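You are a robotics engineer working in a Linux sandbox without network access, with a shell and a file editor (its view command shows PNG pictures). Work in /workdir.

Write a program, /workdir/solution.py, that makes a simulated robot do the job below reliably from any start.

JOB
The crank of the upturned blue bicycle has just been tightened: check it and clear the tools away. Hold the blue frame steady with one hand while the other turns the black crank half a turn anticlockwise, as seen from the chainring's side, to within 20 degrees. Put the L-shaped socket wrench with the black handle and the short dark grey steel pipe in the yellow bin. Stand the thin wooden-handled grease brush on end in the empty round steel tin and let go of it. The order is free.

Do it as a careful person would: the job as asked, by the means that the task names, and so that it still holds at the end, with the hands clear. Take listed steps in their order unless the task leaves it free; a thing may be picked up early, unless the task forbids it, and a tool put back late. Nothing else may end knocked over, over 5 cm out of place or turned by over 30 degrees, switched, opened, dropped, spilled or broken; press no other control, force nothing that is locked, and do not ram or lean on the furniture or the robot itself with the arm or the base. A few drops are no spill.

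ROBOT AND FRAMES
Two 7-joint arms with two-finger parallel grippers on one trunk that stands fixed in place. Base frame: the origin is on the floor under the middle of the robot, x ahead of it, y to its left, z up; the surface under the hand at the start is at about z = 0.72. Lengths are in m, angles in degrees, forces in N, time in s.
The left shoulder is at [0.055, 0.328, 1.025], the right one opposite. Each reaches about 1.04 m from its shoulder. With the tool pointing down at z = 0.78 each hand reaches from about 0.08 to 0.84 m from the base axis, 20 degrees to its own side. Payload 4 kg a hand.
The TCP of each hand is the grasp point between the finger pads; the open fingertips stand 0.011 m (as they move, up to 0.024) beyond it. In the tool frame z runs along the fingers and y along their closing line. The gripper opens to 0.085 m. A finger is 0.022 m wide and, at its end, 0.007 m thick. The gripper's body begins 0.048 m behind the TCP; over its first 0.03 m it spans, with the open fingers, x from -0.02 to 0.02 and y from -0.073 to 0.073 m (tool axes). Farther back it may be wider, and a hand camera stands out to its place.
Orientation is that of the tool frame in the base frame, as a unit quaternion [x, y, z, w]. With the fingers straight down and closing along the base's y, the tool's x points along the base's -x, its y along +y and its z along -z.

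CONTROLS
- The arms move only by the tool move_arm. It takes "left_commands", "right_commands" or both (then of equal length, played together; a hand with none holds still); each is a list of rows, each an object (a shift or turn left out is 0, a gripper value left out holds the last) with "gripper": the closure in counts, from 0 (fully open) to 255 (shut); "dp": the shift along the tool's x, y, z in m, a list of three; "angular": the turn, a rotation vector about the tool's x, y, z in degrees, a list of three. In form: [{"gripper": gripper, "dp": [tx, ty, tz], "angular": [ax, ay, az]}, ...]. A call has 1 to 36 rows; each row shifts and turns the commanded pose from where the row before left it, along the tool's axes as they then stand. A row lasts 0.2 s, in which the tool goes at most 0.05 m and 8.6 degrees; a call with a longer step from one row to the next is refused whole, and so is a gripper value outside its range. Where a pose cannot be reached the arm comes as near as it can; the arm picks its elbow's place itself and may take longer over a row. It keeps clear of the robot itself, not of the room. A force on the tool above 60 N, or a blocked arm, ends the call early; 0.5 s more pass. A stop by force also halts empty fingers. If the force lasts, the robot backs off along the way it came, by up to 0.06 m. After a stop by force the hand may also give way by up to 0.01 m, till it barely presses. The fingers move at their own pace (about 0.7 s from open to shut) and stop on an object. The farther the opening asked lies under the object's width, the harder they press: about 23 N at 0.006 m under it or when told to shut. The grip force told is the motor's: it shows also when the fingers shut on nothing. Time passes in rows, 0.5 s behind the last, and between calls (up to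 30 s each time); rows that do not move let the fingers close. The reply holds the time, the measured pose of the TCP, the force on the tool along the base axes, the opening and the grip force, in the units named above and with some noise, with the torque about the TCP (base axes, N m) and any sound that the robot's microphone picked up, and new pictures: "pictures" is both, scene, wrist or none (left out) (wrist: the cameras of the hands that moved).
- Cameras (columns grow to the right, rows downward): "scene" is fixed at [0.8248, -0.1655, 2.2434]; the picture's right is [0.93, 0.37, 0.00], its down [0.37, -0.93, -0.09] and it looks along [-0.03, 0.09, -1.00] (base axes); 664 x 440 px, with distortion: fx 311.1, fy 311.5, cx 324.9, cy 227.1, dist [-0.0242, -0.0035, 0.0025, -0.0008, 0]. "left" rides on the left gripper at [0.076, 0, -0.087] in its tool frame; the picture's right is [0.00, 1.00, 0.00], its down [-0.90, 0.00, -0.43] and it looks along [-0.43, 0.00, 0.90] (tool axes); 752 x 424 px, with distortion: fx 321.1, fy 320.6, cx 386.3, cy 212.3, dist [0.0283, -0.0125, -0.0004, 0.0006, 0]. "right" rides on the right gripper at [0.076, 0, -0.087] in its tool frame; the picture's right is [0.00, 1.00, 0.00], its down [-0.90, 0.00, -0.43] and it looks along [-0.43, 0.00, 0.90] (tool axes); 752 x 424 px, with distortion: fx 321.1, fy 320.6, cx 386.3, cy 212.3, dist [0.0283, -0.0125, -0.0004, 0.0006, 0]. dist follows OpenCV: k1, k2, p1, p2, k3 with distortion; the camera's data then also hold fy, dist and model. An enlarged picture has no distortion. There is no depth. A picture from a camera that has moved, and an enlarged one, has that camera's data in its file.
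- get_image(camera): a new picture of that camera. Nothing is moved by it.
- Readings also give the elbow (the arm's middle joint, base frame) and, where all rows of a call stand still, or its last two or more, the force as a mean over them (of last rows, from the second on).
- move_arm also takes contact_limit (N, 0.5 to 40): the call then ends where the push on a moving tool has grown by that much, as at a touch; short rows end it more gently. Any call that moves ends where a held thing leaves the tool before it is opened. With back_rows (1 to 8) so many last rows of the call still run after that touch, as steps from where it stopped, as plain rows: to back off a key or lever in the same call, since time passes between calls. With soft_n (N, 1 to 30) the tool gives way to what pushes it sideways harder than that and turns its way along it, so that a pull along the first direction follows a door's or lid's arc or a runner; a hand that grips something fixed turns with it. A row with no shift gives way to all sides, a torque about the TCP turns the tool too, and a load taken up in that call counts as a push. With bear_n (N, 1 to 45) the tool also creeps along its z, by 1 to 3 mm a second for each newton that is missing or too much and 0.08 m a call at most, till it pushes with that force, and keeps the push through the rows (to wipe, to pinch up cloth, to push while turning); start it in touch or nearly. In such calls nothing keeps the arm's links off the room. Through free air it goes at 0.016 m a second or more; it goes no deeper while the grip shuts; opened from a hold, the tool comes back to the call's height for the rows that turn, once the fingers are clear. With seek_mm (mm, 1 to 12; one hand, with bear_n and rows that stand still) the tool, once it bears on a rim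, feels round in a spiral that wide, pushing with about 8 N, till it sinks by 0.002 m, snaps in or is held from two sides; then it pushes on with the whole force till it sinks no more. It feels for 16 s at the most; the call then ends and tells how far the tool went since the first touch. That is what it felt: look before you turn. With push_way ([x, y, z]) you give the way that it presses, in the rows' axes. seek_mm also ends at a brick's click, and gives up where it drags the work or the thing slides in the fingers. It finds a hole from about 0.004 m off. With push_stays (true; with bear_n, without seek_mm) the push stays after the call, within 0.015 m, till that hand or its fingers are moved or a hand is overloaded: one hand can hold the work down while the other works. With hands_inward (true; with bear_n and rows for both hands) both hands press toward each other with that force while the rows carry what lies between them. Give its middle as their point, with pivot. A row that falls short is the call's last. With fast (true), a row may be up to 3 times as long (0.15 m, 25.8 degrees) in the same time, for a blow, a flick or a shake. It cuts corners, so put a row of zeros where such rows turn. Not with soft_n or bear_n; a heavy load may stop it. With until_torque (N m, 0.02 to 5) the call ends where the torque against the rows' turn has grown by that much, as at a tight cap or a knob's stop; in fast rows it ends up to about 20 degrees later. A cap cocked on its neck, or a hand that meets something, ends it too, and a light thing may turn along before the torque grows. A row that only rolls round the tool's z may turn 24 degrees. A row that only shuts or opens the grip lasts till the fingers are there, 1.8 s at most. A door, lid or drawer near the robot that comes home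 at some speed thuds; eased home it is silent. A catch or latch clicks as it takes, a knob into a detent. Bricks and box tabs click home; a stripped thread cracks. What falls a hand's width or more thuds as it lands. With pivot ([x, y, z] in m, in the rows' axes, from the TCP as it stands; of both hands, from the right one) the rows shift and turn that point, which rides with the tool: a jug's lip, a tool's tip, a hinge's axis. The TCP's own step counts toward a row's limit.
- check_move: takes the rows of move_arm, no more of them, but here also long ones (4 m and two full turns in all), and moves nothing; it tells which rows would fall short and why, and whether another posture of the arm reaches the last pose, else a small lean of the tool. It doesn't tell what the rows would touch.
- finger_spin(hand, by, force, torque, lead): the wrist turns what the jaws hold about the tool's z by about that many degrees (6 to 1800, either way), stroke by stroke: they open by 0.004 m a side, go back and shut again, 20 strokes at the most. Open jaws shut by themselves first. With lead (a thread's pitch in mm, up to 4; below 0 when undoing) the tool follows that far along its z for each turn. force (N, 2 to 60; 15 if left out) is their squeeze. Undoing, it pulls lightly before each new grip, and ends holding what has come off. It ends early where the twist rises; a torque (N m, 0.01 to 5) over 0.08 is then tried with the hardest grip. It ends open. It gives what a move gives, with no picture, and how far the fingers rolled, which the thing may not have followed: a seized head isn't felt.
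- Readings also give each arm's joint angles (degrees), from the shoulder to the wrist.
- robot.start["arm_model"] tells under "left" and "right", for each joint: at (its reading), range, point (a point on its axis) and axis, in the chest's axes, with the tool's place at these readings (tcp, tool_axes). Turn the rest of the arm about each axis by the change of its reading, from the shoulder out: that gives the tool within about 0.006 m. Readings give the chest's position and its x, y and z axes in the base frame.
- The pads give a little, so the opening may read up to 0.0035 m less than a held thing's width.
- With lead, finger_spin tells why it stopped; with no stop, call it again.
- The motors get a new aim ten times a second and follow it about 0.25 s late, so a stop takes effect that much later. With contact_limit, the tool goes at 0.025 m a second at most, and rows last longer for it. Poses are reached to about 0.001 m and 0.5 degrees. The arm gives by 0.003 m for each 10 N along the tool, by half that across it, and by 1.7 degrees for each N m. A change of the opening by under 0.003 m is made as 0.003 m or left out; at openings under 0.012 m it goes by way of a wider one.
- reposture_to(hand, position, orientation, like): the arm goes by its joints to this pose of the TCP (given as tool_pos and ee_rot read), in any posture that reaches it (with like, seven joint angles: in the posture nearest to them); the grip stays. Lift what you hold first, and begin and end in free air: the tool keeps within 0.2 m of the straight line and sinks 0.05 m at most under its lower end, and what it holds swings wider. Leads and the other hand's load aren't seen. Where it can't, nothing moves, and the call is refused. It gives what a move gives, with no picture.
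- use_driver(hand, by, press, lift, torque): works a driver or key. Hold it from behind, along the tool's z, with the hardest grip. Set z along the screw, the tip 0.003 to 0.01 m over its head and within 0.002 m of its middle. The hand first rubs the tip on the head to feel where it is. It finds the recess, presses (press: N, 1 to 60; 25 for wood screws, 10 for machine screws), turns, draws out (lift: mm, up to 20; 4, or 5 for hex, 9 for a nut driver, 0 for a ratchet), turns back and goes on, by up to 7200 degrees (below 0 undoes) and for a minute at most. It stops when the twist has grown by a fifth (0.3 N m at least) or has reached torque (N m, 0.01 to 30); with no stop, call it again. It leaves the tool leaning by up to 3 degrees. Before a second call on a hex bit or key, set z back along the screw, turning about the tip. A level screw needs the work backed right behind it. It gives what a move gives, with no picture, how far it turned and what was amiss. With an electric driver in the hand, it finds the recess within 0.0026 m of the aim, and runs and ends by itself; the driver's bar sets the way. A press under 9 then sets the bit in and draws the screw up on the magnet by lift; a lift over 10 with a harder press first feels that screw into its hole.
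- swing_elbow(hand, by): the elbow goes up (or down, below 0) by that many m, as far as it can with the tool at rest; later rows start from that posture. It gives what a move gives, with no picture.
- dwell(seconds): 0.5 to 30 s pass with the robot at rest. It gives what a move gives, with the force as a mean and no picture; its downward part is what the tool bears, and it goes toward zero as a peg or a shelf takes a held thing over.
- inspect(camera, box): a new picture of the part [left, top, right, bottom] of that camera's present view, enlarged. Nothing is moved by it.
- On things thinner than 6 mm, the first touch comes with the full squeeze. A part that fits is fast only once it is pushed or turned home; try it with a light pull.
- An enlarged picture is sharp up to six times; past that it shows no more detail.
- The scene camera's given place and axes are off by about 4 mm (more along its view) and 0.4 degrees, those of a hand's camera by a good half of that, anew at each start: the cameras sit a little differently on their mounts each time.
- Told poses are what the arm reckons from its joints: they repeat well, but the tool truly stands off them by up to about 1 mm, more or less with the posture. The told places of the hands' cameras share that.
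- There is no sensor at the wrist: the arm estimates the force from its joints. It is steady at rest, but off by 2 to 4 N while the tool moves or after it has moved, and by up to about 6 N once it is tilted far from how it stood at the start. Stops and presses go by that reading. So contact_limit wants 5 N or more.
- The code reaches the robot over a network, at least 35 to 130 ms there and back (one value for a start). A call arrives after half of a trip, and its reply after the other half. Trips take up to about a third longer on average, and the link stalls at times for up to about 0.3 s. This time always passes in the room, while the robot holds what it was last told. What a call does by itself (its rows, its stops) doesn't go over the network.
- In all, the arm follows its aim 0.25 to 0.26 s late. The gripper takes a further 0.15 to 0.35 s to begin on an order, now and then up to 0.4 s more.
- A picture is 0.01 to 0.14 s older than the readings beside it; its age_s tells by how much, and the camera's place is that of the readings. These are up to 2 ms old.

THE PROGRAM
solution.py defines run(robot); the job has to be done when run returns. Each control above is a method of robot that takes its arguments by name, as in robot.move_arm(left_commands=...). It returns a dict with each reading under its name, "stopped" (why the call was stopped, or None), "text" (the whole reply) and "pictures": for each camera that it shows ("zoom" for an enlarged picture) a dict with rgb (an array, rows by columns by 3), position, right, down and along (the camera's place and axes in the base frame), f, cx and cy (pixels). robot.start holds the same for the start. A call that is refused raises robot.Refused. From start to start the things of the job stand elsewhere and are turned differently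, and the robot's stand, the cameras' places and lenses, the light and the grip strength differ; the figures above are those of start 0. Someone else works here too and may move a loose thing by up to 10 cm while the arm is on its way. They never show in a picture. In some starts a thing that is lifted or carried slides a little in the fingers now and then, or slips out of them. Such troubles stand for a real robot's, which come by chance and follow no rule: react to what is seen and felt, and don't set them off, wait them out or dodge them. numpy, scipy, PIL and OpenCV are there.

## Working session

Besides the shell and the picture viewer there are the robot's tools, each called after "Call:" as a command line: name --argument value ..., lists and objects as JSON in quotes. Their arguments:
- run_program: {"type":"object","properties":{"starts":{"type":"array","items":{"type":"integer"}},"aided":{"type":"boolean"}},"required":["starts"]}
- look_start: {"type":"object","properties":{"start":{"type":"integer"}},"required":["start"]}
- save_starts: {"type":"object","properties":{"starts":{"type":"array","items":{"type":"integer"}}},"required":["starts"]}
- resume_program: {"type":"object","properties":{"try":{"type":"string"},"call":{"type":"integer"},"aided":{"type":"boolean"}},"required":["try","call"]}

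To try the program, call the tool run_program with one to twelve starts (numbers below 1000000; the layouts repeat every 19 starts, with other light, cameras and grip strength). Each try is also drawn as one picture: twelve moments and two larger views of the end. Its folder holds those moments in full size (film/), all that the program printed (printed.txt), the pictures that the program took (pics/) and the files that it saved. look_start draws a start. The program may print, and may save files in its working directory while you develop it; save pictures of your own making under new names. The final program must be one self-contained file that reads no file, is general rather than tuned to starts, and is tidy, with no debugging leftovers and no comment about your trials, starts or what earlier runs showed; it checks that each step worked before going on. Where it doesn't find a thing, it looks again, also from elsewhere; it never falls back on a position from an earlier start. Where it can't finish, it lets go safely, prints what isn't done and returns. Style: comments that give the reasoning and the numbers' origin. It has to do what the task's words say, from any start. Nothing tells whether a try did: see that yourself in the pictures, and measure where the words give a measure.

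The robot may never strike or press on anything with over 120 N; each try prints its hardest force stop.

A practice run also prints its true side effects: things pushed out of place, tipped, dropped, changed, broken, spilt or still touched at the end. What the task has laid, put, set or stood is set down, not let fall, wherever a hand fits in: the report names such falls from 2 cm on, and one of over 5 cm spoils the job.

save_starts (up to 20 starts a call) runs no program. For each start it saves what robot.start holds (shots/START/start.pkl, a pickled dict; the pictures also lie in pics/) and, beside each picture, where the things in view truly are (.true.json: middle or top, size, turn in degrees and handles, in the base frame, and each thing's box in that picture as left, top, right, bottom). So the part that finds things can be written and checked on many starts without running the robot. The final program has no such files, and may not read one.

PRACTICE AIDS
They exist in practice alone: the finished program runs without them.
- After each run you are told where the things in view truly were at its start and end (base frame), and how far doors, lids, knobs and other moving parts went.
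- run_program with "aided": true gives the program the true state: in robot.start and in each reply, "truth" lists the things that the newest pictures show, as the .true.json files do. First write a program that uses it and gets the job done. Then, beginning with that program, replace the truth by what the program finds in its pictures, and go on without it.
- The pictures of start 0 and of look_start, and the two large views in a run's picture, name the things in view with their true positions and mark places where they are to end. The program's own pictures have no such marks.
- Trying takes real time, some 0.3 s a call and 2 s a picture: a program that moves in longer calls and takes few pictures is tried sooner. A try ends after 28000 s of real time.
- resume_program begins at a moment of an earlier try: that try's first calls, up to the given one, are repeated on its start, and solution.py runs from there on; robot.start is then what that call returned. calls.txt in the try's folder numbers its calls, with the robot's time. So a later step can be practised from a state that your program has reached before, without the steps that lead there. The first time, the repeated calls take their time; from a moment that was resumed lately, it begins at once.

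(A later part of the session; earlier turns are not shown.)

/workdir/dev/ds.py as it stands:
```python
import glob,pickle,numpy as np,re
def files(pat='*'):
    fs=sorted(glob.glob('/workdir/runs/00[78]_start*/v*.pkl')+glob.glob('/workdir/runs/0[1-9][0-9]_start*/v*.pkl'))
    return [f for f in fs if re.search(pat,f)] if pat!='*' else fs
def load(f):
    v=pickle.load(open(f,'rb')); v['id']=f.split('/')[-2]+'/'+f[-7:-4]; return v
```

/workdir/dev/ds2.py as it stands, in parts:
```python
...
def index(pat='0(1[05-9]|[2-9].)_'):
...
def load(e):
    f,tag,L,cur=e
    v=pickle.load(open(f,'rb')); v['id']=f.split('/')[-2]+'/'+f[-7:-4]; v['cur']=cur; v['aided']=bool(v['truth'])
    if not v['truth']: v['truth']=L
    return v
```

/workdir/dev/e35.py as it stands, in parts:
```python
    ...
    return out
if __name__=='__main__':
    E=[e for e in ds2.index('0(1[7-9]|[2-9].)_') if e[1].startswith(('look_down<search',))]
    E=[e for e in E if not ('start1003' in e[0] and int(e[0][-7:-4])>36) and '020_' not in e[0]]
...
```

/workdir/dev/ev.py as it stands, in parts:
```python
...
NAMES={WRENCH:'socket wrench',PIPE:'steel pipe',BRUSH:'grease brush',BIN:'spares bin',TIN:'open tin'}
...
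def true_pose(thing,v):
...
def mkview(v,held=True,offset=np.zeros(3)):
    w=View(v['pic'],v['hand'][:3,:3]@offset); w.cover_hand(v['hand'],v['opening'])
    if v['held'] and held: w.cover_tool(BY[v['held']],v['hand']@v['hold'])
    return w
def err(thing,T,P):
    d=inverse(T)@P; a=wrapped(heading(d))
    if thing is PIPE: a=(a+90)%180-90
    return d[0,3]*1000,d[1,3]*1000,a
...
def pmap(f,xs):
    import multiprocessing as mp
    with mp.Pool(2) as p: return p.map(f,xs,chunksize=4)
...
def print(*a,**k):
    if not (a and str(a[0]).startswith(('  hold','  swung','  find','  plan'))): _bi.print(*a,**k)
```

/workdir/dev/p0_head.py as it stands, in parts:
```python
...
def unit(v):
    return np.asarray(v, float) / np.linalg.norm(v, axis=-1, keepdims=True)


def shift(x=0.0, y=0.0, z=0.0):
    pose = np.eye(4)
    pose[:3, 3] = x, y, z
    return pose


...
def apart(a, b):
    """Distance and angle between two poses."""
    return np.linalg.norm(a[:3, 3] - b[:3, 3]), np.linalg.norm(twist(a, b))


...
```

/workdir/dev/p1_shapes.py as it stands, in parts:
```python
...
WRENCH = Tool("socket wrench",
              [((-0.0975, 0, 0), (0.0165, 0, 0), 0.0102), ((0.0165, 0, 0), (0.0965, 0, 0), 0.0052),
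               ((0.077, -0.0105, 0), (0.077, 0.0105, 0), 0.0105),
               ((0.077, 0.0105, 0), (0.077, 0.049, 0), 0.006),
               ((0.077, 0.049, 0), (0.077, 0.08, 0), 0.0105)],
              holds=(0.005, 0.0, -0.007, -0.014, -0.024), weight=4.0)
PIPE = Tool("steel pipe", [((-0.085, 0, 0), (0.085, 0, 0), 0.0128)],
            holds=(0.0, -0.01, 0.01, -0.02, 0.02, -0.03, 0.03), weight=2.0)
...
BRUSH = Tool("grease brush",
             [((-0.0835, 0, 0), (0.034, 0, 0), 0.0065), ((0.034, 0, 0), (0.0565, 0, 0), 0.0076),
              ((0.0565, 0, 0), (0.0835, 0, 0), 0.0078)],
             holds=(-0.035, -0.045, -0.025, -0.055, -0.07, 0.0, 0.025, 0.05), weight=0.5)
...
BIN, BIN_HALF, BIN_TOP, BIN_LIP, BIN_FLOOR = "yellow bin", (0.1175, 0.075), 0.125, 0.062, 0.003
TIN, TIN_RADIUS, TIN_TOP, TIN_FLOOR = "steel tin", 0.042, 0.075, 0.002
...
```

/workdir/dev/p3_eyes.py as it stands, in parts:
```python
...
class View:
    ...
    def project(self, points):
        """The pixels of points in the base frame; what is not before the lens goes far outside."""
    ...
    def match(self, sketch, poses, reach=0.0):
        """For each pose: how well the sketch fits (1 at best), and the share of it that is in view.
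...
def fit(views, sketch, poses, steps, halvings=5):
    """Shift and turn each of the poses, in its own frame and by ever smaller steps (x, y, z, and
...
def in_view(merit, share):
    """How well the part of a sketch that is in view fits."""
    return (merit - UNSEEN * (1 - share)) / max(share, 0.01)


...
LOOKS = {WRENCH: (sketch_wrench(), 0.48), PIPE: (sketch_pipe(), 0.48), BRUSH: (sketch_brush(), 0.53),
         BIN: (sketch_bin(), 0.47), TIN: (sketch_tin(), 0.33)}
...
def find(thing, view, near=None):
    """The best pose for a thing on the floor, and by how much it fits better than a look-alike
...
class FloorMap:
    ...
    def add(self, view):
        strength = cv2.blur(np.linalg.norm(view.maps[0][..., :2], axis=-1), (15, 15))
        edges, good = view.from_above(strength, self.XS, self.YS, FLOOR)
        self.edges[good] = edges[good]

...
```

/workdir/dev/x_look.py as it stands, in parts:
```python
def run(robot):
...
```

Call:
run_program --starts '[69,22,2015,2016,2013,74,20,2006,2007,2010]' --aided true

```text
start 69: the program ran to its end; ended at 114 s after 70 calls; force stops 0; side effects: none; picture: runs/031_start69/film.png
truly, at the start (base frame, m): bicycle frame middle [1.019, 0.06, 1.018], turned -90.0 degrees; crank middle [0.964, 0.011, 1.289], turned to -0.5 degrees (shut 0.0, open 360.0); socket wrench middle [0.803, -0.172, 0.73], turned -168.0 degrees; spares bin middle [0.445, 0.162, 0.782], turned -66.0 degrees; steel pipe middle [0.847, -0.234, 0.732], turned -157.0 degrees; grease brush middle [0.388, -0.062, 0.727], turned -63.0 degrees; open tin middle [0.587, -0.082, 0.757], turned -7.0 degrees
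truly, at the end (base frame, m): bicycle frame middle [1.019, 0.06, 1.018], turned -90.0 degrees; crank middle [0.964, 0.011, 1.289], turned to -0.5 degrees (shut 0.0, open 360.0); socket wrench middle [0.803, -0.172, 0.73], turned -168.0 degrees; spares bin middle [0.445, 0.162, 0.782], turned -66.0 degrees; steel pipe middle [0.847, -0.234, 0.732], turned -157.0 degrees; grease brush middle [0.388, -0.062, 0.727], turned -63.0 degrees; open tin middle [0.587, -0.082, 0.757], turned -7.0 degrees; screwdriver middle [0.708, 0.061, 0.728], turned -152.0 degrees; steel pin middle [0.729, -0.099, 0.723], turned -177.0 degrees; 10 mm spanner middle [0.78, -0.022, 0.723], turned 152.0 degrees; crank dust cap middle [0.792, -0.066, 0.724], turned -90.0 degrees; pliers handle middle [0.677, -0.314, 0.725], turned to 0.0 degrees (shut 0.0, open 28.0); black pliers middle [0.675, -0.325, 0.725], turned 10.0 degrees; crank dust cap middle [0.8, 0.0, 0.724], turned -90.0 degrees; 22 mm washer middle [0.762, 0.104, 0.721], turned -90.0 degrees; pliers handle middle [0.668, -0.37, 0.726], turned to 0.0 degrees (shut 0.0, open 28.0)
truly, parts that move: crank turns from 0 (shut) to 360 (open) degrees: -0.5 at the start, -0.5 to -0.5 on the way, -0.5 at the end; chain turns from -100 (shut) to 100 (open) degrees: -2.5 at the start, -2.5 to -2.5 on the way, -2.5 at the end; chain turns from -100 (shut) to 100 (open) degrees: -7.2 at the start, -7.2 to -7.2 on the way, -7.2 at the end; chain turns from -100 (shut) to 100 (open) degrees: -3.7 at the start, -3.7 to -3.7 on the way, -3.7 at the end; chain turns from -100 (shut) to 100 (open) degrees: 3.9 at the start, 3.9 to 3.9 on the way, 3.9 at the end; pliers handle turns from 0 (shut) to 28 (open) degrees: 0 at the start, 0 to 0 on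 the way, 0 at the end; chain turns from -100 (shut) to 100 (open) degrees: 0.4 at the start, 0.4 to 0.4 on the way, 0.4 at the end; pliers handle turns from 0 (shut) to 28 (open) degrees: 0 at the start, 0 to 0 on the way, 0 at the end

start 22: the program ran to its end; ended at 125 s after 72 calls; force stops 0; side effects: none; picture: runs/031_start22/film.png
truly, at the start (base frame, m): bicycle frame middle [0.969, 0.06, 1.018], turned -90.0 degrees; crank middle [0.914, 0.011, 1.289], turned to -0.5 degrees (shut 0.0, open 360.0); socket wrench middle [0.753, -0.172, 0.73], turned -168.0 degrees; spares bin middle [0.332, 0.256, 0.782], turned 101.0 degrees; steel pipe middle [0.797, -0.234, 0.732], turned -157.0 degrees; grease brush middle [0.389, 0.02, 0.727], turned -177.0 degrees; open tin middle [0.426, -0.352, 0.757], turned -159.0 degrees
truly, at the end (base frame, m): bicycle frame middle [0.969, 0.06, 1.018], turned -90.0 degrees; crank middle [0.914, 0.011, 1.289], turned to -0.5 degrees (shut 0.0, open 360.0); socket wrench middle [0.753, -0.172, 0.73], turned -168.0 degrees; spares bin middle [0.332, 0.256, 0.782], turned 101.0 degrees; steel pipe middle [0.797, -0.234, 0.732], turned -157.0 degrees; grease brush middle [0.389, 0.02, 0.727], turned -177.0 degrees; open tin middle [0.426, -0.352, 0.757], turned -159.0 degrees; 13 mm spanner middle [0.591, -0.44, 0.723], turned -177.0 degrees; pliers handle middle [0.618, -0.37, 0.726], turned to 0.0 degrees (shut 0.0, open 28.0); red pliers middle [0.623, -0.392, 0.726], turned 2.0 degrees; black pliers middle [0.625, -0.325, 0.725], turned 10.0 degrees; pliers handle middle [0.627, -0.314, 0.725], turned to 0.0 degrees (shut 0.0, open 28.0); black bicycle middle [0.516, 0.826, 1.161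], turned -90.0 degrees; freewheel middle [0.748, -0.409, 0.739], turned -80.0 degrees; steel pin middle [0.679, -0.099, 0.723], turned -177.0 degrees; grease jar middle [0.676, -0.645, 0.773], turned -90.0 degrees
truly, parts that move: crank turns from 0 (shut) to 360 (open) degrees: -0.5 at the start, -0.5 to -0.5 on the way, -0.5 at the end; chain turns from -100 (shut) to 100 (open) degrees: -9.2 at the start, -9.2 to -9.2 on the way, -9.2 at the end; chain turns from -100 (shut) to 100 (open) degrees: -3.4 at the start, -3.4 to -3.4 on the way, -3.4 at the end; chain turns from -100 (shut) to 100 (open) degrees: -2.5 at the start, -2.5 to -2.5 on the way, -2.5 at the end; chain turns from -100 (shut) to 100 (open) degrees: -7.2 at the start, -7.2 to -7.2 on the way, -7.2 at the end; chain turns from -100 (shut) to 100 (open) degrees: 3.9 at the start, 3.9 to 3.9 on the way, 3.9 at the end; chain turns from -100 (shut) to 100 (open) degrees: 0.4 at the start, 0.4 to 0.4 on the way, 0.4 at the end; chain turns from -100 (shut) to 100 (open) degrees: 13.7 at the start, 13.7 to 13.7 on the way, 13.7 at the end

start 2015: the program ran to its end; ended at 102 s after 65 calls; force stops 0; side effects: none; picture: runs/031_start2015/film.png
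truly, at the start (base frame, m): bicycle frame middle [0.969, 0.11, 1.018], turned -90.0 degrees; crank middle [0.914, 0.061, 1.289], turned to -0.5 degrees (shut 0.0, open 360.0); socket wrench middle [0.753, -0.122, 0.73], turned -168.0 degrees; spares bin middle [0.447, 0.428, 0.782], turned 165.0 degrees; steel pipe middle [0.797, -0.184, 0.732], turned -157.0 degrees; grease brush middle [0.496, -0.09, 0.727], turned -147.0 degrees; open tin middle [0.304, -0.306, 0.757], turned -25.0 degrees
truly, at the end (base frame, m): bicycle frame middle [0.969, 0.11, 1.018], turned -90.0 degrees; crank middle [0.914, 0.061, 1.289], turned to -0.5 degrees (shut 0.0, open 360.0); socket wrench middle [0.753, -0.122, 0.73], turned -168.0 degrees; spares bin middle [0.447, 0.428, 0.782], turned 165.0 degrees; steel pipe middle [0.797, -0.184, 0.732], turned -157.0 degrees; grease brush middle [0.496, -0.09, 0.727], turned -147.0 degrees; open tin middle [0.304, -0.306, 0.757], turned -25.0 degrees; 13 mm spanner middle [0.591, -0.39, 0.723], turned -177.0 degrees; pliers handle middle [0.618, -0.32, 0.726], turned to 0.0 degrees (shut 0.0, open 28.0); red pliers middle [0.623, -0.342, 0.726], turned 2.0 degrees; pliers handle middle [0.627, -0.264, 0.725], turned to 0.0 degrees (shut 0.0, open 28.0); black pliers middle [0.625, -0.275, 0.725], turned 10.0 degrees; black bicycle middle [0.516, 0.876, 1.161], turned -90.0 degrees
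truly, parts that move: crank turns from 0 (shut) to 360 (open) degrees: -0.5 at the start, -0.5 to -0.5 on the way, -0.5 at the end; chain turns from -100 (shut) to 100 (open) degrees: -3.4 at the start, -3.4 to -3.4 on the way, -3.4 at the end; chain turns from -100 (shut) to 100 (open) degrees: -9.2 at the start, -9.2 to -9.2 on the way, -9.2 at the end; chain turns from -100 (shut) to 100 (open) degrees: 3.9 at the start, 3.9 to 3.9 on the way, 3.9 at the end; chain turns from -100 (shut) to 100 (open) degrees: 13.7 at the start, 13.7 to 13.7 on the way, 13.7 at the end; chain turns from -100 (shut) to 100 (open) degrees: 0.4 at the start, 0.4 to 0.4 on the way, 0.4 at the end; rear derailleur turns from -14 (shut) to 14 (open) degrees: -0.4 at the start, -0.4 to -0.4 on the way, -0.4 at the end; chain turns from -100 (shut) to 100 (open) degrees: -7.9 at the start, -7.9 to -7.9 on the way, -7.9 at the end

start 2016: the program ran to its end; ended at 109 s after 69 calls; force stops 0; side effects: none; picture: runs/031_start2016/film.png
truly, at the start (base frame, m): bicycle frame middle [0.969, 0.06, 1.018], turned -90.0 degrees; crank middle [0.914, 0.011, 1.289], turned to -0.5 degrees (shut 0.0, open 360.0); socket wrench middle [0.753, -0.172, 0.73], turned -168.0 degrees; spares bin middle [0.375, 0.339, 0.782], turned 88.0 degrees; steel pipe middle [0.797, -0.234, 0.732], turned -157.0 degrees; grease brush middle [0.34, -0.021, 0.727], turned 85.0 degrees; open tin middle [0.561, -0.169, 0.757], turned -4.0 degrees
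truly, at the end (base frame, m): bicycle frame middle [0.969, 0.06, 1.018], turned -90.0 degrees; crank middle [0.914, 0.011, 1.289], turned to -0.5 degrees (shut 0.0, open 360.0); socket wrench middle [0.753, -0.172, 0.73], turned -168.0 degrees; spares bin middle [0.375, 0.339, 0.782], turned 88.0 degrees; steel pipe middle [0.797, -0.234, 0.732], turned -157.0 degrees; grease brush middle [0.34, -0.021, 0.727], turned 85.0 degrees; open tin middle [0.561, -0.169, 0.757], turned -4.0 degrees; pliers handle middle [0.627, -0.314, 0.725], turned to 0.0 degrees (shut 0.0, open 28.0); steel pin middle [0.679, -0.099, 0.723], turned -177.0 degrees; black pliers middle [0.625, -0.325, 0.725], turned 10.0 degrees; pliers handle middle [0.618, -0.37, 0.726], turned to 0.0 degrees (shut 0.0, open 28.0); red pliers middle [0.623, -0.392, 0.726], turned 2.0 degrees; screwdriver middle [0.658, 0.061, 0.728], turned -152.0 degrees; crank dust cap middle [0.742, -0.066, 0.724], turned -90.0 degrees; 10 mm spanner middle [0.73, -0.022, 0.723], turned 152.0 degrees; 13 mm spanner middle [0.591, -0.44, 0.723], turned -177.0 degrees
truly, parts that move: crank turns from 0 (shut) to 360 (open) degrees: -0.5 at the start, -0.5 to -0.5 on the way, -0.5 at the end; chain turns from -100 (shut) to 100 (open) degrees: -7.2 at the start, -7.2 to -7.2 on the way, -7.2 at the end; chain turns from -100 (shut) to 100 (open) degrees: -3.7 at the start, -3.7 to -3.7 on the way, -3.7 at the end; chain turns from -100 (shut) to 100 (open) degrees: 3.9 at the start, 3.9 to 3.9 on the way, 3.9 at the end; chain turns from -100 (shut) to 100 (open) degrees: 0.4 at the start, 0.4 to 0.4 on the way, 0.4 at the end; chain turns from -100 (shut) to 100 (open) degrees: 13.7 at the start, 13.7 to 13.7 on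 the way, 13.7 at the end; chain turns from -100 (shut) to 100 (open) degrees: -4.7 at the start, -4.7 to -4.7 on the way, -4.7 at the end; sliding jaw slides from 0 (shut) to 30 (open) mm: 24 at the start, 24 to 24 on the way, 24 at the end

start 2013: the program ran to its end; ended at 127 s after 74 calls; force stops 0; side effects: none; picture: runs/031_start2013/film.png
truly, at the start (base frame, m): bicycle frame middle [0.969, 0.11, 1.018], turned -90.0 degrees; crank middle [0.914, 0.061, 1.289], turned to -0.5 degrees (shut 0.0, open 360.0); socket wrench middle [0.753, -0.122, 0.73], turned -168.0 degrees; spares bin middle [0.311, 0.254, 0.782], turned 19.0 degrees; steel pipe middle [0.797, -0.184, 0.732], turned -157.0 degrees; grease brush middle [0.37, 0.027, 0.727], turned 120.0 degrees; open tin middle [0.525, -0.145, 0.757], turned 103.0 degrees
truly, at the end (base frame, m): bicycle frame middle [0.969, 0.11, 1.018], turned -90.0 degrees; crank middle [0.914, 0.061, 1.289], turned to -0.5 degrees (shut 0.0, open 360.0); socket wrench middle [0.753, -0.122, 0.73], turned -168.0 degrees; spares bin middle [0.311, 0.254, 0.782], turned 19.0 degrees; steel pipe middle [0.797, -0.184, 0.732], turned -157.0 degrees; grease brush middle [0.37, 0.027, 0.727], turned 120.0 degrees; open tin middle [0.525, -0.145, 0.757], turned 103.0 degrees; pliers handle middle [0.627, -0.264, 0.725], turned to 0.0 degrees (shut 0.0, open 28.0); black pliers middle [0.625, -0.275, 0.725], turned 10.0 degrees; pliers handle middle [0.618, -0.32, 0.726], turned to 0.0 degrees (shut 0.0, open 28.0); steel pin middle [0.679, -0.049, 0.723], turned -177.0 degrees; red pliers middle [0.623, -0.342, 0.726], turned 2.0 degrees; 13 mm spanner middle [0.591, -0.39, 0.723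], turned -177.0 degrees; screwdriver middle [0.658, 0.111, 0.728], turned -152.0 degrees; crank dust cap middle [0.742, -0.016, 0.724], turned -90.0 degrees; 10 mm spanner middle [0.73, 0.028, 0.723], turned 152.0 degrees
truly, parts that move: crank turns from 0 (shut) to 360 (open) degrees: -0.5 at the start, -0.5 to -0.5 on the way, -0.5 at the end; chain turns from -100 (shut) to 100 (open) degrees: -3.4 at the start, -3.4 to -3.4 on the way, -3.4 at the end; chain turns from -100 (shut) to 100 (open) degrees: -9.2 at the start, -9.2 to -9.2 on the way, -9.2 at the end; chain turns from -100 (shut) to 100 (open) degrees: -2.5 at the start, -2.5 to -2.5 on the way, -2.5 at the end; chain turns from -100 (shut) to 100 (open) degrees: 3.9 at the start, 3.9 to 3.9 on the way, 3.9 at the end; chain turns from -100 (shut) to 100 (open) degrees: 7.3 at the start, 7.3 to 7.3 on the way, 7.3 at the end; chain turns from -100 (shut) to 100 (open) degrees: -7.2 at the start, -7.2 to -7.2 on the way, -7.2 at the end; chain turns from -100 (shut) to 100 (open) degrees: 13.7 at the start, 13.7 to 13.7 on the way, 13.7 at the end

start 74: the program ran to its end; ended at 111 s after 71 calls; force stops 0; side effects: none; picture: runs/031_start74/film.png
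truly, at the start (base frame, m): bicycle frame middle [0.969, 0.11, 1.018], turned -90.0 degrees; crank middle [0.914, 0.061, 1.289], turned to -0.5 degrees (shut 0.0, open 360.0); socket wrench middle [0.753, -0.122, 0.73], turned -168.0 degrees; spares bin middle [0.372, 0.31, 0.782], turned -115.0 degrees; steel pipe middle [0.797, -0.184, 0.732], turned -157.0 degrees; grease brush middle [0.369, -0.13, 0.727], turned -177.0 degrees; open tin middle [0.559, -0.114, 0.757], turned 12.0 degrees
truly, at the end (base frame, m): bicycle frame middle [0.969, 0.11, 1.018], turned -90.0 degrees; crank middle [0.914, 0.061, 1.289], turned to -0.5 degrees (shut 0.0, open 360.0); socket wrench middle [0.753, -0.122, 0.73], turned -168.0 degrees; spares bin middle [0.372, 0.31, 0.782], turned -115.0 degrees; steel pipe middle [0.797, -0.184, 0.732], turned -157.0 degrees; grease brush middle [0.369, -0.13, 0.727], turned -177.0 degrees; open tin middle [0.559, -0.114, 0.757], turned 12.0 degrees; pliers handle middle [0.627, -0.264, 0.725], turned to 0.0 degrees (shut 0.0, open 28.0); steel pin middle [0.679, -0.049, 0.723], turned -177.0 degrees; black pliers middle [0.625, -0.275, 0.725], turned 10.0 degrees; pliers handle middle [0.618, -0.32, 0.726], turned to 0.0 degrees (shut 0.0, open 28.0); screwdriver middle [0.658, 0.111, 0.728], turned -152.0 degrees; red pliers middle [0.623, -0.342, 0.726], turned 2.0 degrees; crank dust cap middle [0.742, -0.016, 0.724], turned -90.0 degrees; 10 mm spanner middle [0.73, 0.028, 0.723], turned 152.0 degrees; 13 mm spanner middle [0.591, -0.39, 0.723], turned -177.0 degrees
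truly, parts that move: crank turns from 0 (shut) to 360 (open) degrees: -0.5 at the start, -0.5 to -0.5 on the way, -0.5 at the end; chain turns from -100 (shut) to 100 (open) degrees: -3.4 at the start, -3.4 to -3.4 on the way, -3.4 at the end; chain turns from -100 (shut) to 100 (open) degrees: -9.2 at the start, -9.2 to -9.2 on the way, -9.2 at the end; chain turns from -100 (shut) to 100 (open) degrees: -2.5 at the start, -2.5 to -2.5 on the way, -2.5 at the end; chain turns from -100 (shut) to 100 (open) degrees: 3.9 at the start, 3.9 to 3.9 on the way, 3.9 at the end; chain turns from -100 (shut) to 100 (open) degrees: -7.2 at the start, -7.2 to -7.2 on the way, -7.2 at the end; chain turns from -100 (shut) to 100 (open) degrees: 13.7 at the start, 13.7 to 13.7 on the way, 13.7 at the end; chain turns from -100 (shut) to 100 (open) degrees: 0.4 at the start, 0.4 to 0.4 on the way, 0.4 at the end

start 20: the program ran to its end; ended at 109 s after 66 calls; force stops 0; side effects: none; picture: runs/031_start20/film.png
truly, at the start (base frame, m): bicycle frame middle [0.969, 0.11, 1.018], turned -90.0 degrees; crank middle [0.914, 0.061, 1.289], turned to -0.5 degrees (shut 0.0, open 360.0); socket wrench middle [0.753, -0.122, 0.73], turned -168.0 degrees; spares bin middle [0.447, 0.428, 0.782], turned 165.0 degrees; steel pipe middle [0.797, -0.184, 0.732], turned -157.0 degrees; grease brush middle [0.496, -0.09, 0.727], turned -147.0 degrees; open tin middle [0.304, -0.306, 0.757], turned -25.0 degrees
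truly, at the end (base frame, m): bicycle frame middle [0.969, 0.11, 1.018], turned -90.0 degrees; crank middle [0.914, 0.061, 1.289], turned to -0.5 degrees (shut 0.0, open 360.0); socket wrench middle [0.753, -0.122, 0.73], turned -168.0 degrees; spares bin middle [0.447, 0.428, 0.782], turned 165.0 degrees; steel pipe middle [0.797, -0.184, 0.732], turned -157.0 degrees; grease brush middle [0.496, -0.09, 0.727], turned -147.0 degrees; open tin middle [0.304, -0.306, 0.757], turned -25.0 degrees; 13 mm spanner middle [0.591, -0.39, 0.723], turned -177.0 degrees; pliers handle middle [0.618, -0.32, 0.726], turned to 0.0 degrees (shut 0.0, open 28.0); red pliers middle [0.623, -0.342, 0.726], turned 2.0 degrees; pliers handle middle [0.627, -0.264, 0.725], turned to 0.0 degrees (shut 0.0, open 28.0); black pliers middle [0.625, -0.275, 0.725], turned 10.0 degrees; black bicycle middle [0.516, 0.876, 1.161], turned -90.0 degrees
truly, parts that move: crank turns from 0 (shut) to 360 (open) degrees: -0.5 at the start, -0.5 to -0.5 on the way, -0.5 at the end; chain turns from -100 (shut) to 100 (open) degrees: -3.7 at the start, -3.7 to -3.7 on the way, -3.7 at the end; chain turns from -100 (shut) to 100 (open) degrees: 3.9 at the start, 3.9 to 3.9 on the way, 3.9 at the end; chain turns from -100 (shut) to 100 (open) degrees: -7.2 at the start, -7.2 to -7.2 on the way, -7.2 at the end; chain turns from -100 (shut) to 100 (open) degrees: 13.7 at the start, 13.7 to 13.7 on the way, 13.7 at the end; chain turns from -100 (shut) to 100 (open) degrees: 0.4 at the start, 0.4 to 0.4 on the way, 0.4 at the end; rear derailleur turns from -14 (shut) to 14 (open) degrees: -0.4 at the start, -0.4 to -0.4 on the way, -0.4 at the end; sliding jaw slides from 0 (shut) to 30 (open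) mm: 24 at the start, 24 to 24 on the way, 24 at the end

start 2006: the program ran to its end; ended at 118 s after 72 calls; force stops 0; side effects: none; picture: runs/031_start2006/film.png
truly, at the start (base frame, m): bicycle frame middle [0.969, 0.11, 1.018], turned -90.0 degrees; crank middle [0.914, 0.061, 1.289], turned to -0.5 degrees (shut 0.0, open 360.0); socket wrench middle [0.753, -0.122, 0.73], turned -168.0 degrees; spares bin middle [0.303, 0.158, 0.782], turned -165.0 degrees; steel pipe middle [0.797, -0.184, 0.732], turned -157.0 degrees; grease brush middle [0.517, 0.053, 0.727], turned 66.0 degrees; open tin middle [0.332, -0.202, 0.757], turned 78.0 degrees
truly, at the end (base frame, m): bicycle frame middle [0.969, 0.11, 1.018], turned -90.0 degrees; crank middle [0.914, 0.061, 1.289], turned to -0.5 degrees (shut 0.0, open 360.0); socket wrench middle [0.753, -0.122, 0.73], turned -168.0 degrees; spares bin middle [0.303, 0.158, 0.782], turned -165.0 degrees; steel pipe middle [0.797, -0.184, 0.732], turned -157.0 degrees; grease brush middle [0.517, 0.053, 0.727], turned 66.0 degrees; open tin middle [0.332, -0.202, 0.757], turned 78.0 degrees; pliers handle middle [0.627, -0.264, 0.725], turned to 0.0 degrees (shut 0.0, open 28.0); black pliers middle [0.625, -0.275, 0.725], turned 10.0 degrees; pliers handle middle [0.618, -0.32, 0.726], turned to 0.0 degrees (shut 0.0, open 28.0); 13 mm spanner middle [0.591, -0.39, 0.723], turned -177.0 degrees; red pliers middle [0.623, -0.342, 0.726], turned 2.0 degrees; steel pin middle [0.679, -0.049, 0.723], turned -177.0 degrees; screwdriver middle [0.658, 0.111, 0.728], turned -152.0 degrees
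truly, parts that move: crank turns from 0 (shut) to 360 (open) degrees: -0.5 at the start, -0.5 to -0.5 on the way, -0.5 at the end; chain turns from -100 (shut) to 100 (open) degrees: -3.4 at the start, -3.4 to -3.4 on the way, -3.4 at the end; chain turns from -100 (shut) to 100 (open) degrees: -2.5 at the start, -2.5 to -2.5 on the way, -2.5 at the end; chain turns from -100 (shut) to 100 (open) degrees: 3.9 at the start, 3.9 to 3.9 on the way, 3.9 at the end; chain turns from -100 (shut) to 100 (open) degrees: -7.2 at the start, -7.2 to -7.2 on the way, -7.2 at the end; chain turns from -100 (shut) to 100 (open) degrees: 13.7 at the start, 13.7 to 13.7 on the way, 13.7 at the end; chain turns from -100 (shut) to 100 (open) degrees: 0.4 at the start, 0.4 to 0.4 on the way, 0.4 at the end; chain turns from -100 (shut) to 100 (open) degrees: 21.3 at the start, 21.3 to 21.3 on the way, 21.3 at the end

start 2007: the program ran to its end; ended at 110 s after 69 calls; force stops 0; side effects: none; picture: runs/031_start2007/film.png
truly, at the start (base frame, m): bicycle frame middle [1.019, 0.06, 1.018], turned -90.0 degrees; crank middle [0.964, 0.011, 1.289], turned to -0.5 degrees (shut 0.0, open 360.0); socket wrench middle [0.803, -0.172, 0.73], turned -168.0 degrees; spares bin middle [0.445, 0.162, 0.782], turned -66.0 degrees; steel pipe middle [0.847, -0.234, 0.732], turned -157.0 degrees; grease brush middle [0.388, -0.062, 0.727], turned -63.0 degrees; open tin middle [0.587, -0.082, 0.757], turned -7.0 degrees
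truly, at the end (base frame, m): bicycle frame middle [1.019, 0.06, 1.018], turned -90.0 degrees; crank middle [0.964, 0.011, 1.289], turned to -0.5 degrees (shut 0.0, open 360.0); socket wrench middle [0.803, -0.172, 0.73], turned -168.0 degrees; spares bin middle [0.445, 0.162, 0.782], turned -66.0 degrees; steel pipe middle [0.847, -0.234, 0.732], turned -157.0 degrees; grease brush middle [0.388, -0.062, 0.727], turned -63.0 degrees; open tin middle [0.587, -0.082, 0.757], turned -7.0 degrees; screwdriver middle [0.708, 0.061, 0.728], turned -152.0 degrees; steel pin middle [0.729, -0.099, 0.723], turned -177.0 degrees; 10 mm spanner middle [0.78, -0.022, 0.723], turned 152.0 degrees; crank dust cap middle [0.792, -0.066, 0.724], turned -90.0 degrees; pliers handle middle [0.677, -0.314, 0.725], turned to 0.0 degrees (shut 0.0, open 28.0); black pliers middle [0.675, -0.325, 0.725], turned 10.0 degrees; crank dust cap middle [0.8, 0.0, 0.724], turned -90.0 degrees; 22 mm washer middle [0.762, 0.104, 0.721], turned -90.0 degrees; pliers handle middle [0.668, -0.37, 0.726], turned to 0.0 degrees (shut 0.0, open 28.0)
truly, parts that move: crank turns from 0 (shut) to 360 (open) degrees: -0.5 at the start, -0.5 to -0.5 on the way, -0.5 at the end; chain turns from -100 (shut) to 100 (open) degrees: -9.2 at the start, -9.2 to -9.2 on the way, -9.2 at the end; chain turns from -100 (shut) to 100 (open) degrees: -2.5 at the start, -2.5 to -2.5 on the way, -2.5 at the end; chain turns from -100 (shut) to 100 (open) degrees: 7.3 at the start, 7.3 to 7.3 on the way, 7.3 at the end; chain turns from -100 (shut) to 100 (open) degrees: -7.2 at the start, -7.2 to -7.2 on the way, -7.2 at the end; chain turns from -100 (shut) to 100 (open) degrees: 3.9 at the start, 3.9 to 3.9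 on the way, 3.9 at the end; pliers handle turns from 0 (shut) to 28 (open) degrees: 0 at the start, 0 to 0 on the way, 0 at the end; pliers handle turns from 0 (shut) to 28 (open) degrees: 0 at the start, 0 to 0 on the way, 0 at the end

start 2010: the program ran to its end; ended at 109 s after 69 calls; force stops 0; side effects: none; picture: runs/031_start2010/film.png
truly, at the start (base frame, m): bicycle frame middle [0.969, 0.11, 1.018], turned -90.0 degrees; crank middle [0.914, 0.061, 1.289], turned to -0.5 degrees (shut 0.0, open 360.0); socket wrench middle [0.753, -0.122, 0.73], turned -168.0 degrees; spares bin middle [0.413, 0.33, 0.782], turned -86.0 degrees; steel pipe middle [0.797, -0.184, 0.732], turned -157.0 degrees; grease brush middle [0.473, -0.053, 0.727], turned -89.0 degrees; open tin middle [0.376, -0.363, 0.757], turned 178.0 degrees
truly, at the end (base frame, m): bicycle frame middle [0.969, 0.11, 1.018], turned -90.0 degrees; crank middle [0.914, 0.061, 1.289], turned to -0.5 degrees (shut 0.0, open 360.0); socket wrench middle [0.753, -0.122, 0.73], turned -168.0 degrees; spares bin middle [0.413, 0.33, 0.782], turned -86.0 degrees; steel pipe middle [0.797, -0.184, 0.732], turned -157.0 degrees; grease brush middle [0.473, -0.053, 0.727], turned -89.0 degrees; open tin middle [0.376, -0.363, 0.757], turned 178.0 degrees; 13 mm spanner middle [0.591, -0.39, 0.723], turned -177.0 degrees; red pliers middle [0.623, -0.342, 0.726], turned 2.0 degrees; pliers handle middle [0.618, -0.32, 0.726], turned to 0.0 degrees (shut 0.0, open 28.0); black pliers middle [0.625, -0.275, 0.725], turned 10.0 degrees; pliers handle middle [0.627, -0.264, 0.725], turned to 0.0 degrees (shut 0.0, open 28.0); freewheel middle [0.748, -0.359, 0.739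], turned -80.0 degrees; grease jar middle [0.676, -0.595, 0.773], turned -90.0 degrees; black bicycle middle [0.516, 0.876, 1.161], turned -90.0 degrees; pedal middle [0.363, -0.741, 0.73], turned -10.0 degrees
truly, parts that move: crank turns from 0 (shut) to 360 (open) degrees: -0.5 at the start, -0.5 to -0.5 on the way, -0.5 at the end; chain turns from -100 (shut) to 100 (open) degrees: -9.2 at the start, -9.2 to -9.2 on the way, -9.2 at the end; chain turns from -100 (shut) to 100 (open) degrees: -2.5 at the start, -2.5 to -2.5 on the way, -2.5 at the end; chain turns from -100 (shut) to 100 (open) degrees: 3.9 at the start, 3.9 to 3.9 on the way, 3.9 at the end; chain turns from -100 (shut) to 100 (open) degrees: -7.2 at the start, -7.2 to -7.2 on the way, -7.2 at the end; chain turns from -100 (shut) to 100 (open) degrees: 13.7 at the start, 13.7 to 13.7 on the way, 13.7 at the end; chain turns from -100 (shut) to 100 (open) degrees: 0.4 at the start, 0.4 to 0.4 on the way, 0.4 at the end; rear derailleur turns from -14 (shut) to 14 (open) degrees: -0.4 at the start, -0.4 to -0.4 on the way, -0.4 at the end
```

```bash
cd /workdir/dev; cat > e39.py <<'E'
# index of distinct search/watch views, with the true pose of each thing refined by the present sketch
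from ev import *
import ds2
def key(e):
    v=ds2.load(e); return (e[0].split('start')[1].split('/')[0],tuple(v['hand'][:3,3].round(2)),tuple(sorted(e[2])),v['held'])
def getview(e):
    v=ds2.load(e); o=v.get('offset'); o=o if o is not None and np.any(o) else np.zeros(3)
    return v,mkview(v,True,o)
def one(e):
    v,w=getview(e); out={}
    for TH in (WRENCH,PIPE,BRUSH,TIN,BIN):
        if v['held']==str(TH): continue
        sk=LOOKS[TH][0]; T=true_pose(TH,v)
        if T is None and v['aided']: out[str(TH)]=None; continue
        if not isinstance(T,np.ndarray) or (isinstance(TH,Tool) and NAMES[TH] not in e[2]):
            if TH is BRUSH or not isinstance(TH,Tool): continue
            B=true_pose(BIN,v)
            if not isinstance(B,np.ndarray) or w.match(LOOKS[BIN][0],B[None])[1][0]<0.7: continue
            P,m=find(TH,w)
            if m>0.06 and apart(P,B)[0]<0.08: out[str(TH)]=(P,m+LOOKS[TH][1],1.0,'bin')
            continue
        if w.match(sk,T[None])[1][0]>0.15 and unit(w.eye-T[:3,3])[2]>0.55:
            P,m,s=fit([w],sk,[T@shift(y=a) for a in (0,-.003,.003)],np.array((0.002,0.002,0,0,0,0 if TH==TIN else 1.5)),4)
            er=err(TH,T,P)
            if np.hypot(*er[:2])>9 or (not v['aided'] and TH is not PIPE and TH is not WRENCH and in_view(m,s)<0.33): continue
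            out[str(TH)]=(P,float(in_view(m,s)),float(s),'floor')
        elif v['aided'] or TH is not BRUSH or int(e[0][-7:-4])<13: out[str(TH)]=(T,0,0,'floor')
    return e,v['id'],out
if __name__=='__main__':
    E=[e for e in ds2.index('0(1[7-9]|2[0-36]|3[1-9])_') if e[1].startswith(('look_down<search','watch'))]
    seen=set(); U=[]
    for e in E:
        k=key(e)
        if k not in seen: seen.add(k); U.append(e)
    print(len(E),len(U),flush=True)
    R=pmap(one,U); pickle.dump(R,open('/tmp/e39.pkl','wb'))
    for TH in (WRENCH,PIPE,BRUSH,TIN,BIN):
        g=sorted([(round(o[str(TH)][1],2),i[2:]) for e,i,o in R if o.get(str(TH)) and o[str(TH)][2]>0.85])
        print(TH,len(g),np.percentile([x[0] for x in g],[5,25,50]).round(2),g[:8])
E
time python3 e39.py | cut -c1-330
```

```text
1395 1117
socket wrench 365 [0.55 0.65 0.69] [(0.42, '1_start2016/004'), (0.42, '1_start2016/016'), (0.43, '2_start1003/010'), (0.46, '1_start2016/012'), (0.48, '1_start76/010'), (0.49, '0_start76/010'), (0.5, '2_start1003/018'), (0.51, '6_start1012/010')]
steel pipe 289 [0.46 0.62 0.67] [(0.33, '3_start1003/069'), (0.36, '1_start2015/003'), (0.37, '1_start2015/012'), (0.38, '1_start2015/016'), (0.41, '1_start2016/012'), (0.41, '6_start1012/032'), (0.42, '1_start2016/016'), (0.43, '1_start2015/013')]
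grease brush 400 [0.63 0.69 0.72] [(0.33, '9_start41/027'), (0.43, '8_start11/010'), (0.52, '6_start1012/019'), (0.55, '6_start1012/044'), (0.59, '3_start1008/009'), (0.59, '9_start38/007'), (0.6, '1_start2015/016'), (0.6, '8_start14/007')]
steel tin 215 [0.44 0.49 0.52] [(0.39, '0_start81/039'), (0.39, '1_start2006/008'), (0.41, '0_start67/041'), (0.41, '3_start1003/059'), (0.41, '6_start1012/078'), (0.42, '3_start1009/008'), (0.42, '7_start9/021'), (0.43, '1_start2006/001')]
yellow bin 187 [0.61 0.69 0.72] [(0.49, '0_start88/017'), (0.51, '7_start6/008'), (0.52, '1_start88/016'), (0.54, '0_start88/034'), (0.54, '7_start6/011'), (0.55, '0_start88/027'), (0.55, '7_start6/016'), (0.56, '0_start88/022')]
real	3m57.638s
user	7m18.989s
sys	0m28.024s
```

```bash
cd /workdir/dev; cat > e40.py <<'E'
from e39 import *
R={i:(e,o) for e,i,o in pickle.load(open('/tmp/e39.pkl','rb'))}
TH={'w':WRENCH,'p':PIPE,'b':BRUSH}[sys.argv[1]]; sk=LOOKS[TH][0]; ims=[]
for i in sys.argv[2:]:
    i=next(k for k in R if k.endswith(i)); e,o=R[i]; v,w=getview(e); P=o[str(TH)][0]
    w.match(sk,P[None]); mk=w.marks[0]; sn=w.seen[0]
    print(i,round(o[str(TH)][1],2),[round(float((mk*sn)[sk.part==k].sum()/max(sn[sk.part==k].sum(),1e-6)),2) for k in range(sk.part.max()+1)], round(np.linalg.norm(w.eye-P[:3,3]),2))
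    c=w.project(P[None,:3,3][None])[0,0]; x0=int(np.clip(c[0]-90,0,752-170)); y0=int(np.clip(c[1]-110,0,424-220))
    ims.append(cv2.resize(np.ascontiguousarray(v['pic']['rgb'][y0:y0+220,x0:x0+170,::-1]),None,fx=2,fy=2,interpolation=cv2.INTER_CUBIC))
while len(ims)%4: ims.append(ims[0]*0)
cv2.imwrite('/workdir/v/show.png',np.vstack([np.hstack(ims[i:i+4]) for i in range(0,len(ims),4)]))
E
python3 e40.py p 2015/003 2015/012 2015/013 2015/016 2016/004 2016/012 2016/016 31_start69/003;  python3 - <<'E'
import subprocess,shutil
shutil.copy('/workdir/v/show.png','/workdir/v/show2.png')
print(subprocess.run('cd /workdir/dev; python3 e40.py w 2016/004 2016/016 2016/012 2015/003',shell=True,capture_output=True,text=True).stdout)
shutil.copy('/workdir/v/show2.png','/workdir/v/show.png')
E
```

```text
031_start2015/003 0.36 [0.4, 0.1, 0.16, 0.87, 0.44, 0.05] 0.4
031_start2015/012 0.37 [0.3, 0.35, 0.19, 0.8, 0.44, 0.05] 0.49
031_start2015/013 0.43 [0.48, 0.3, 0.09, 0.95, 0.43, 0.07] 0.28
031_start2015/016 0.38 [0.37, 0.32, 0.18, 0.7, 0.42, 0.04] 0.51
031_start2016/004 0.32 [0.31, 0.6, -0.01, 0.04, 0.37, 0.0] 0.57
031_start2016/012 0.41 [0.37, 0.39, 0.3, 0.86, 0.42, 0.07] 0.5
031_start2016/016 0.42 [0.39, 0.37, 0.39, 0.87, 0.38, 0.04] 0.51
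031_start69/003 0.57 [0.5, 0.45, 0.56, 1.0, 0.64, 0.07] 0.42
031_start2016/004 0.42 [0.58, 0.82, 0.35, 0.29, 0.83, 0.01, 0.15, 0.97, 0.17, 0.46, 0.03, 0.14, 0.0] 0.55
031_start2016/016 0.42 [0.78, 0.18, 0.45, 0.41, 0.03, 0.15, 0.53, 0.97, 0.31, 0.48, 0.13, 0.19, 0.0] 0.5
031_start2016/012 0.46 [0.81, 0.22, 0.54, 0.18, 0.75, 0.18, 0.56, 0.98, 0.33, 0.47, 0.11, 0.32, 0.0] 0.49
031_start2015/003 0.58 [0.84, 0.38, 0.74, 0.07, 0.81, 0.37, 0.45, 0.99, 0.68, 0.31, 0.11, 0.15, 0.0] 0.41
```

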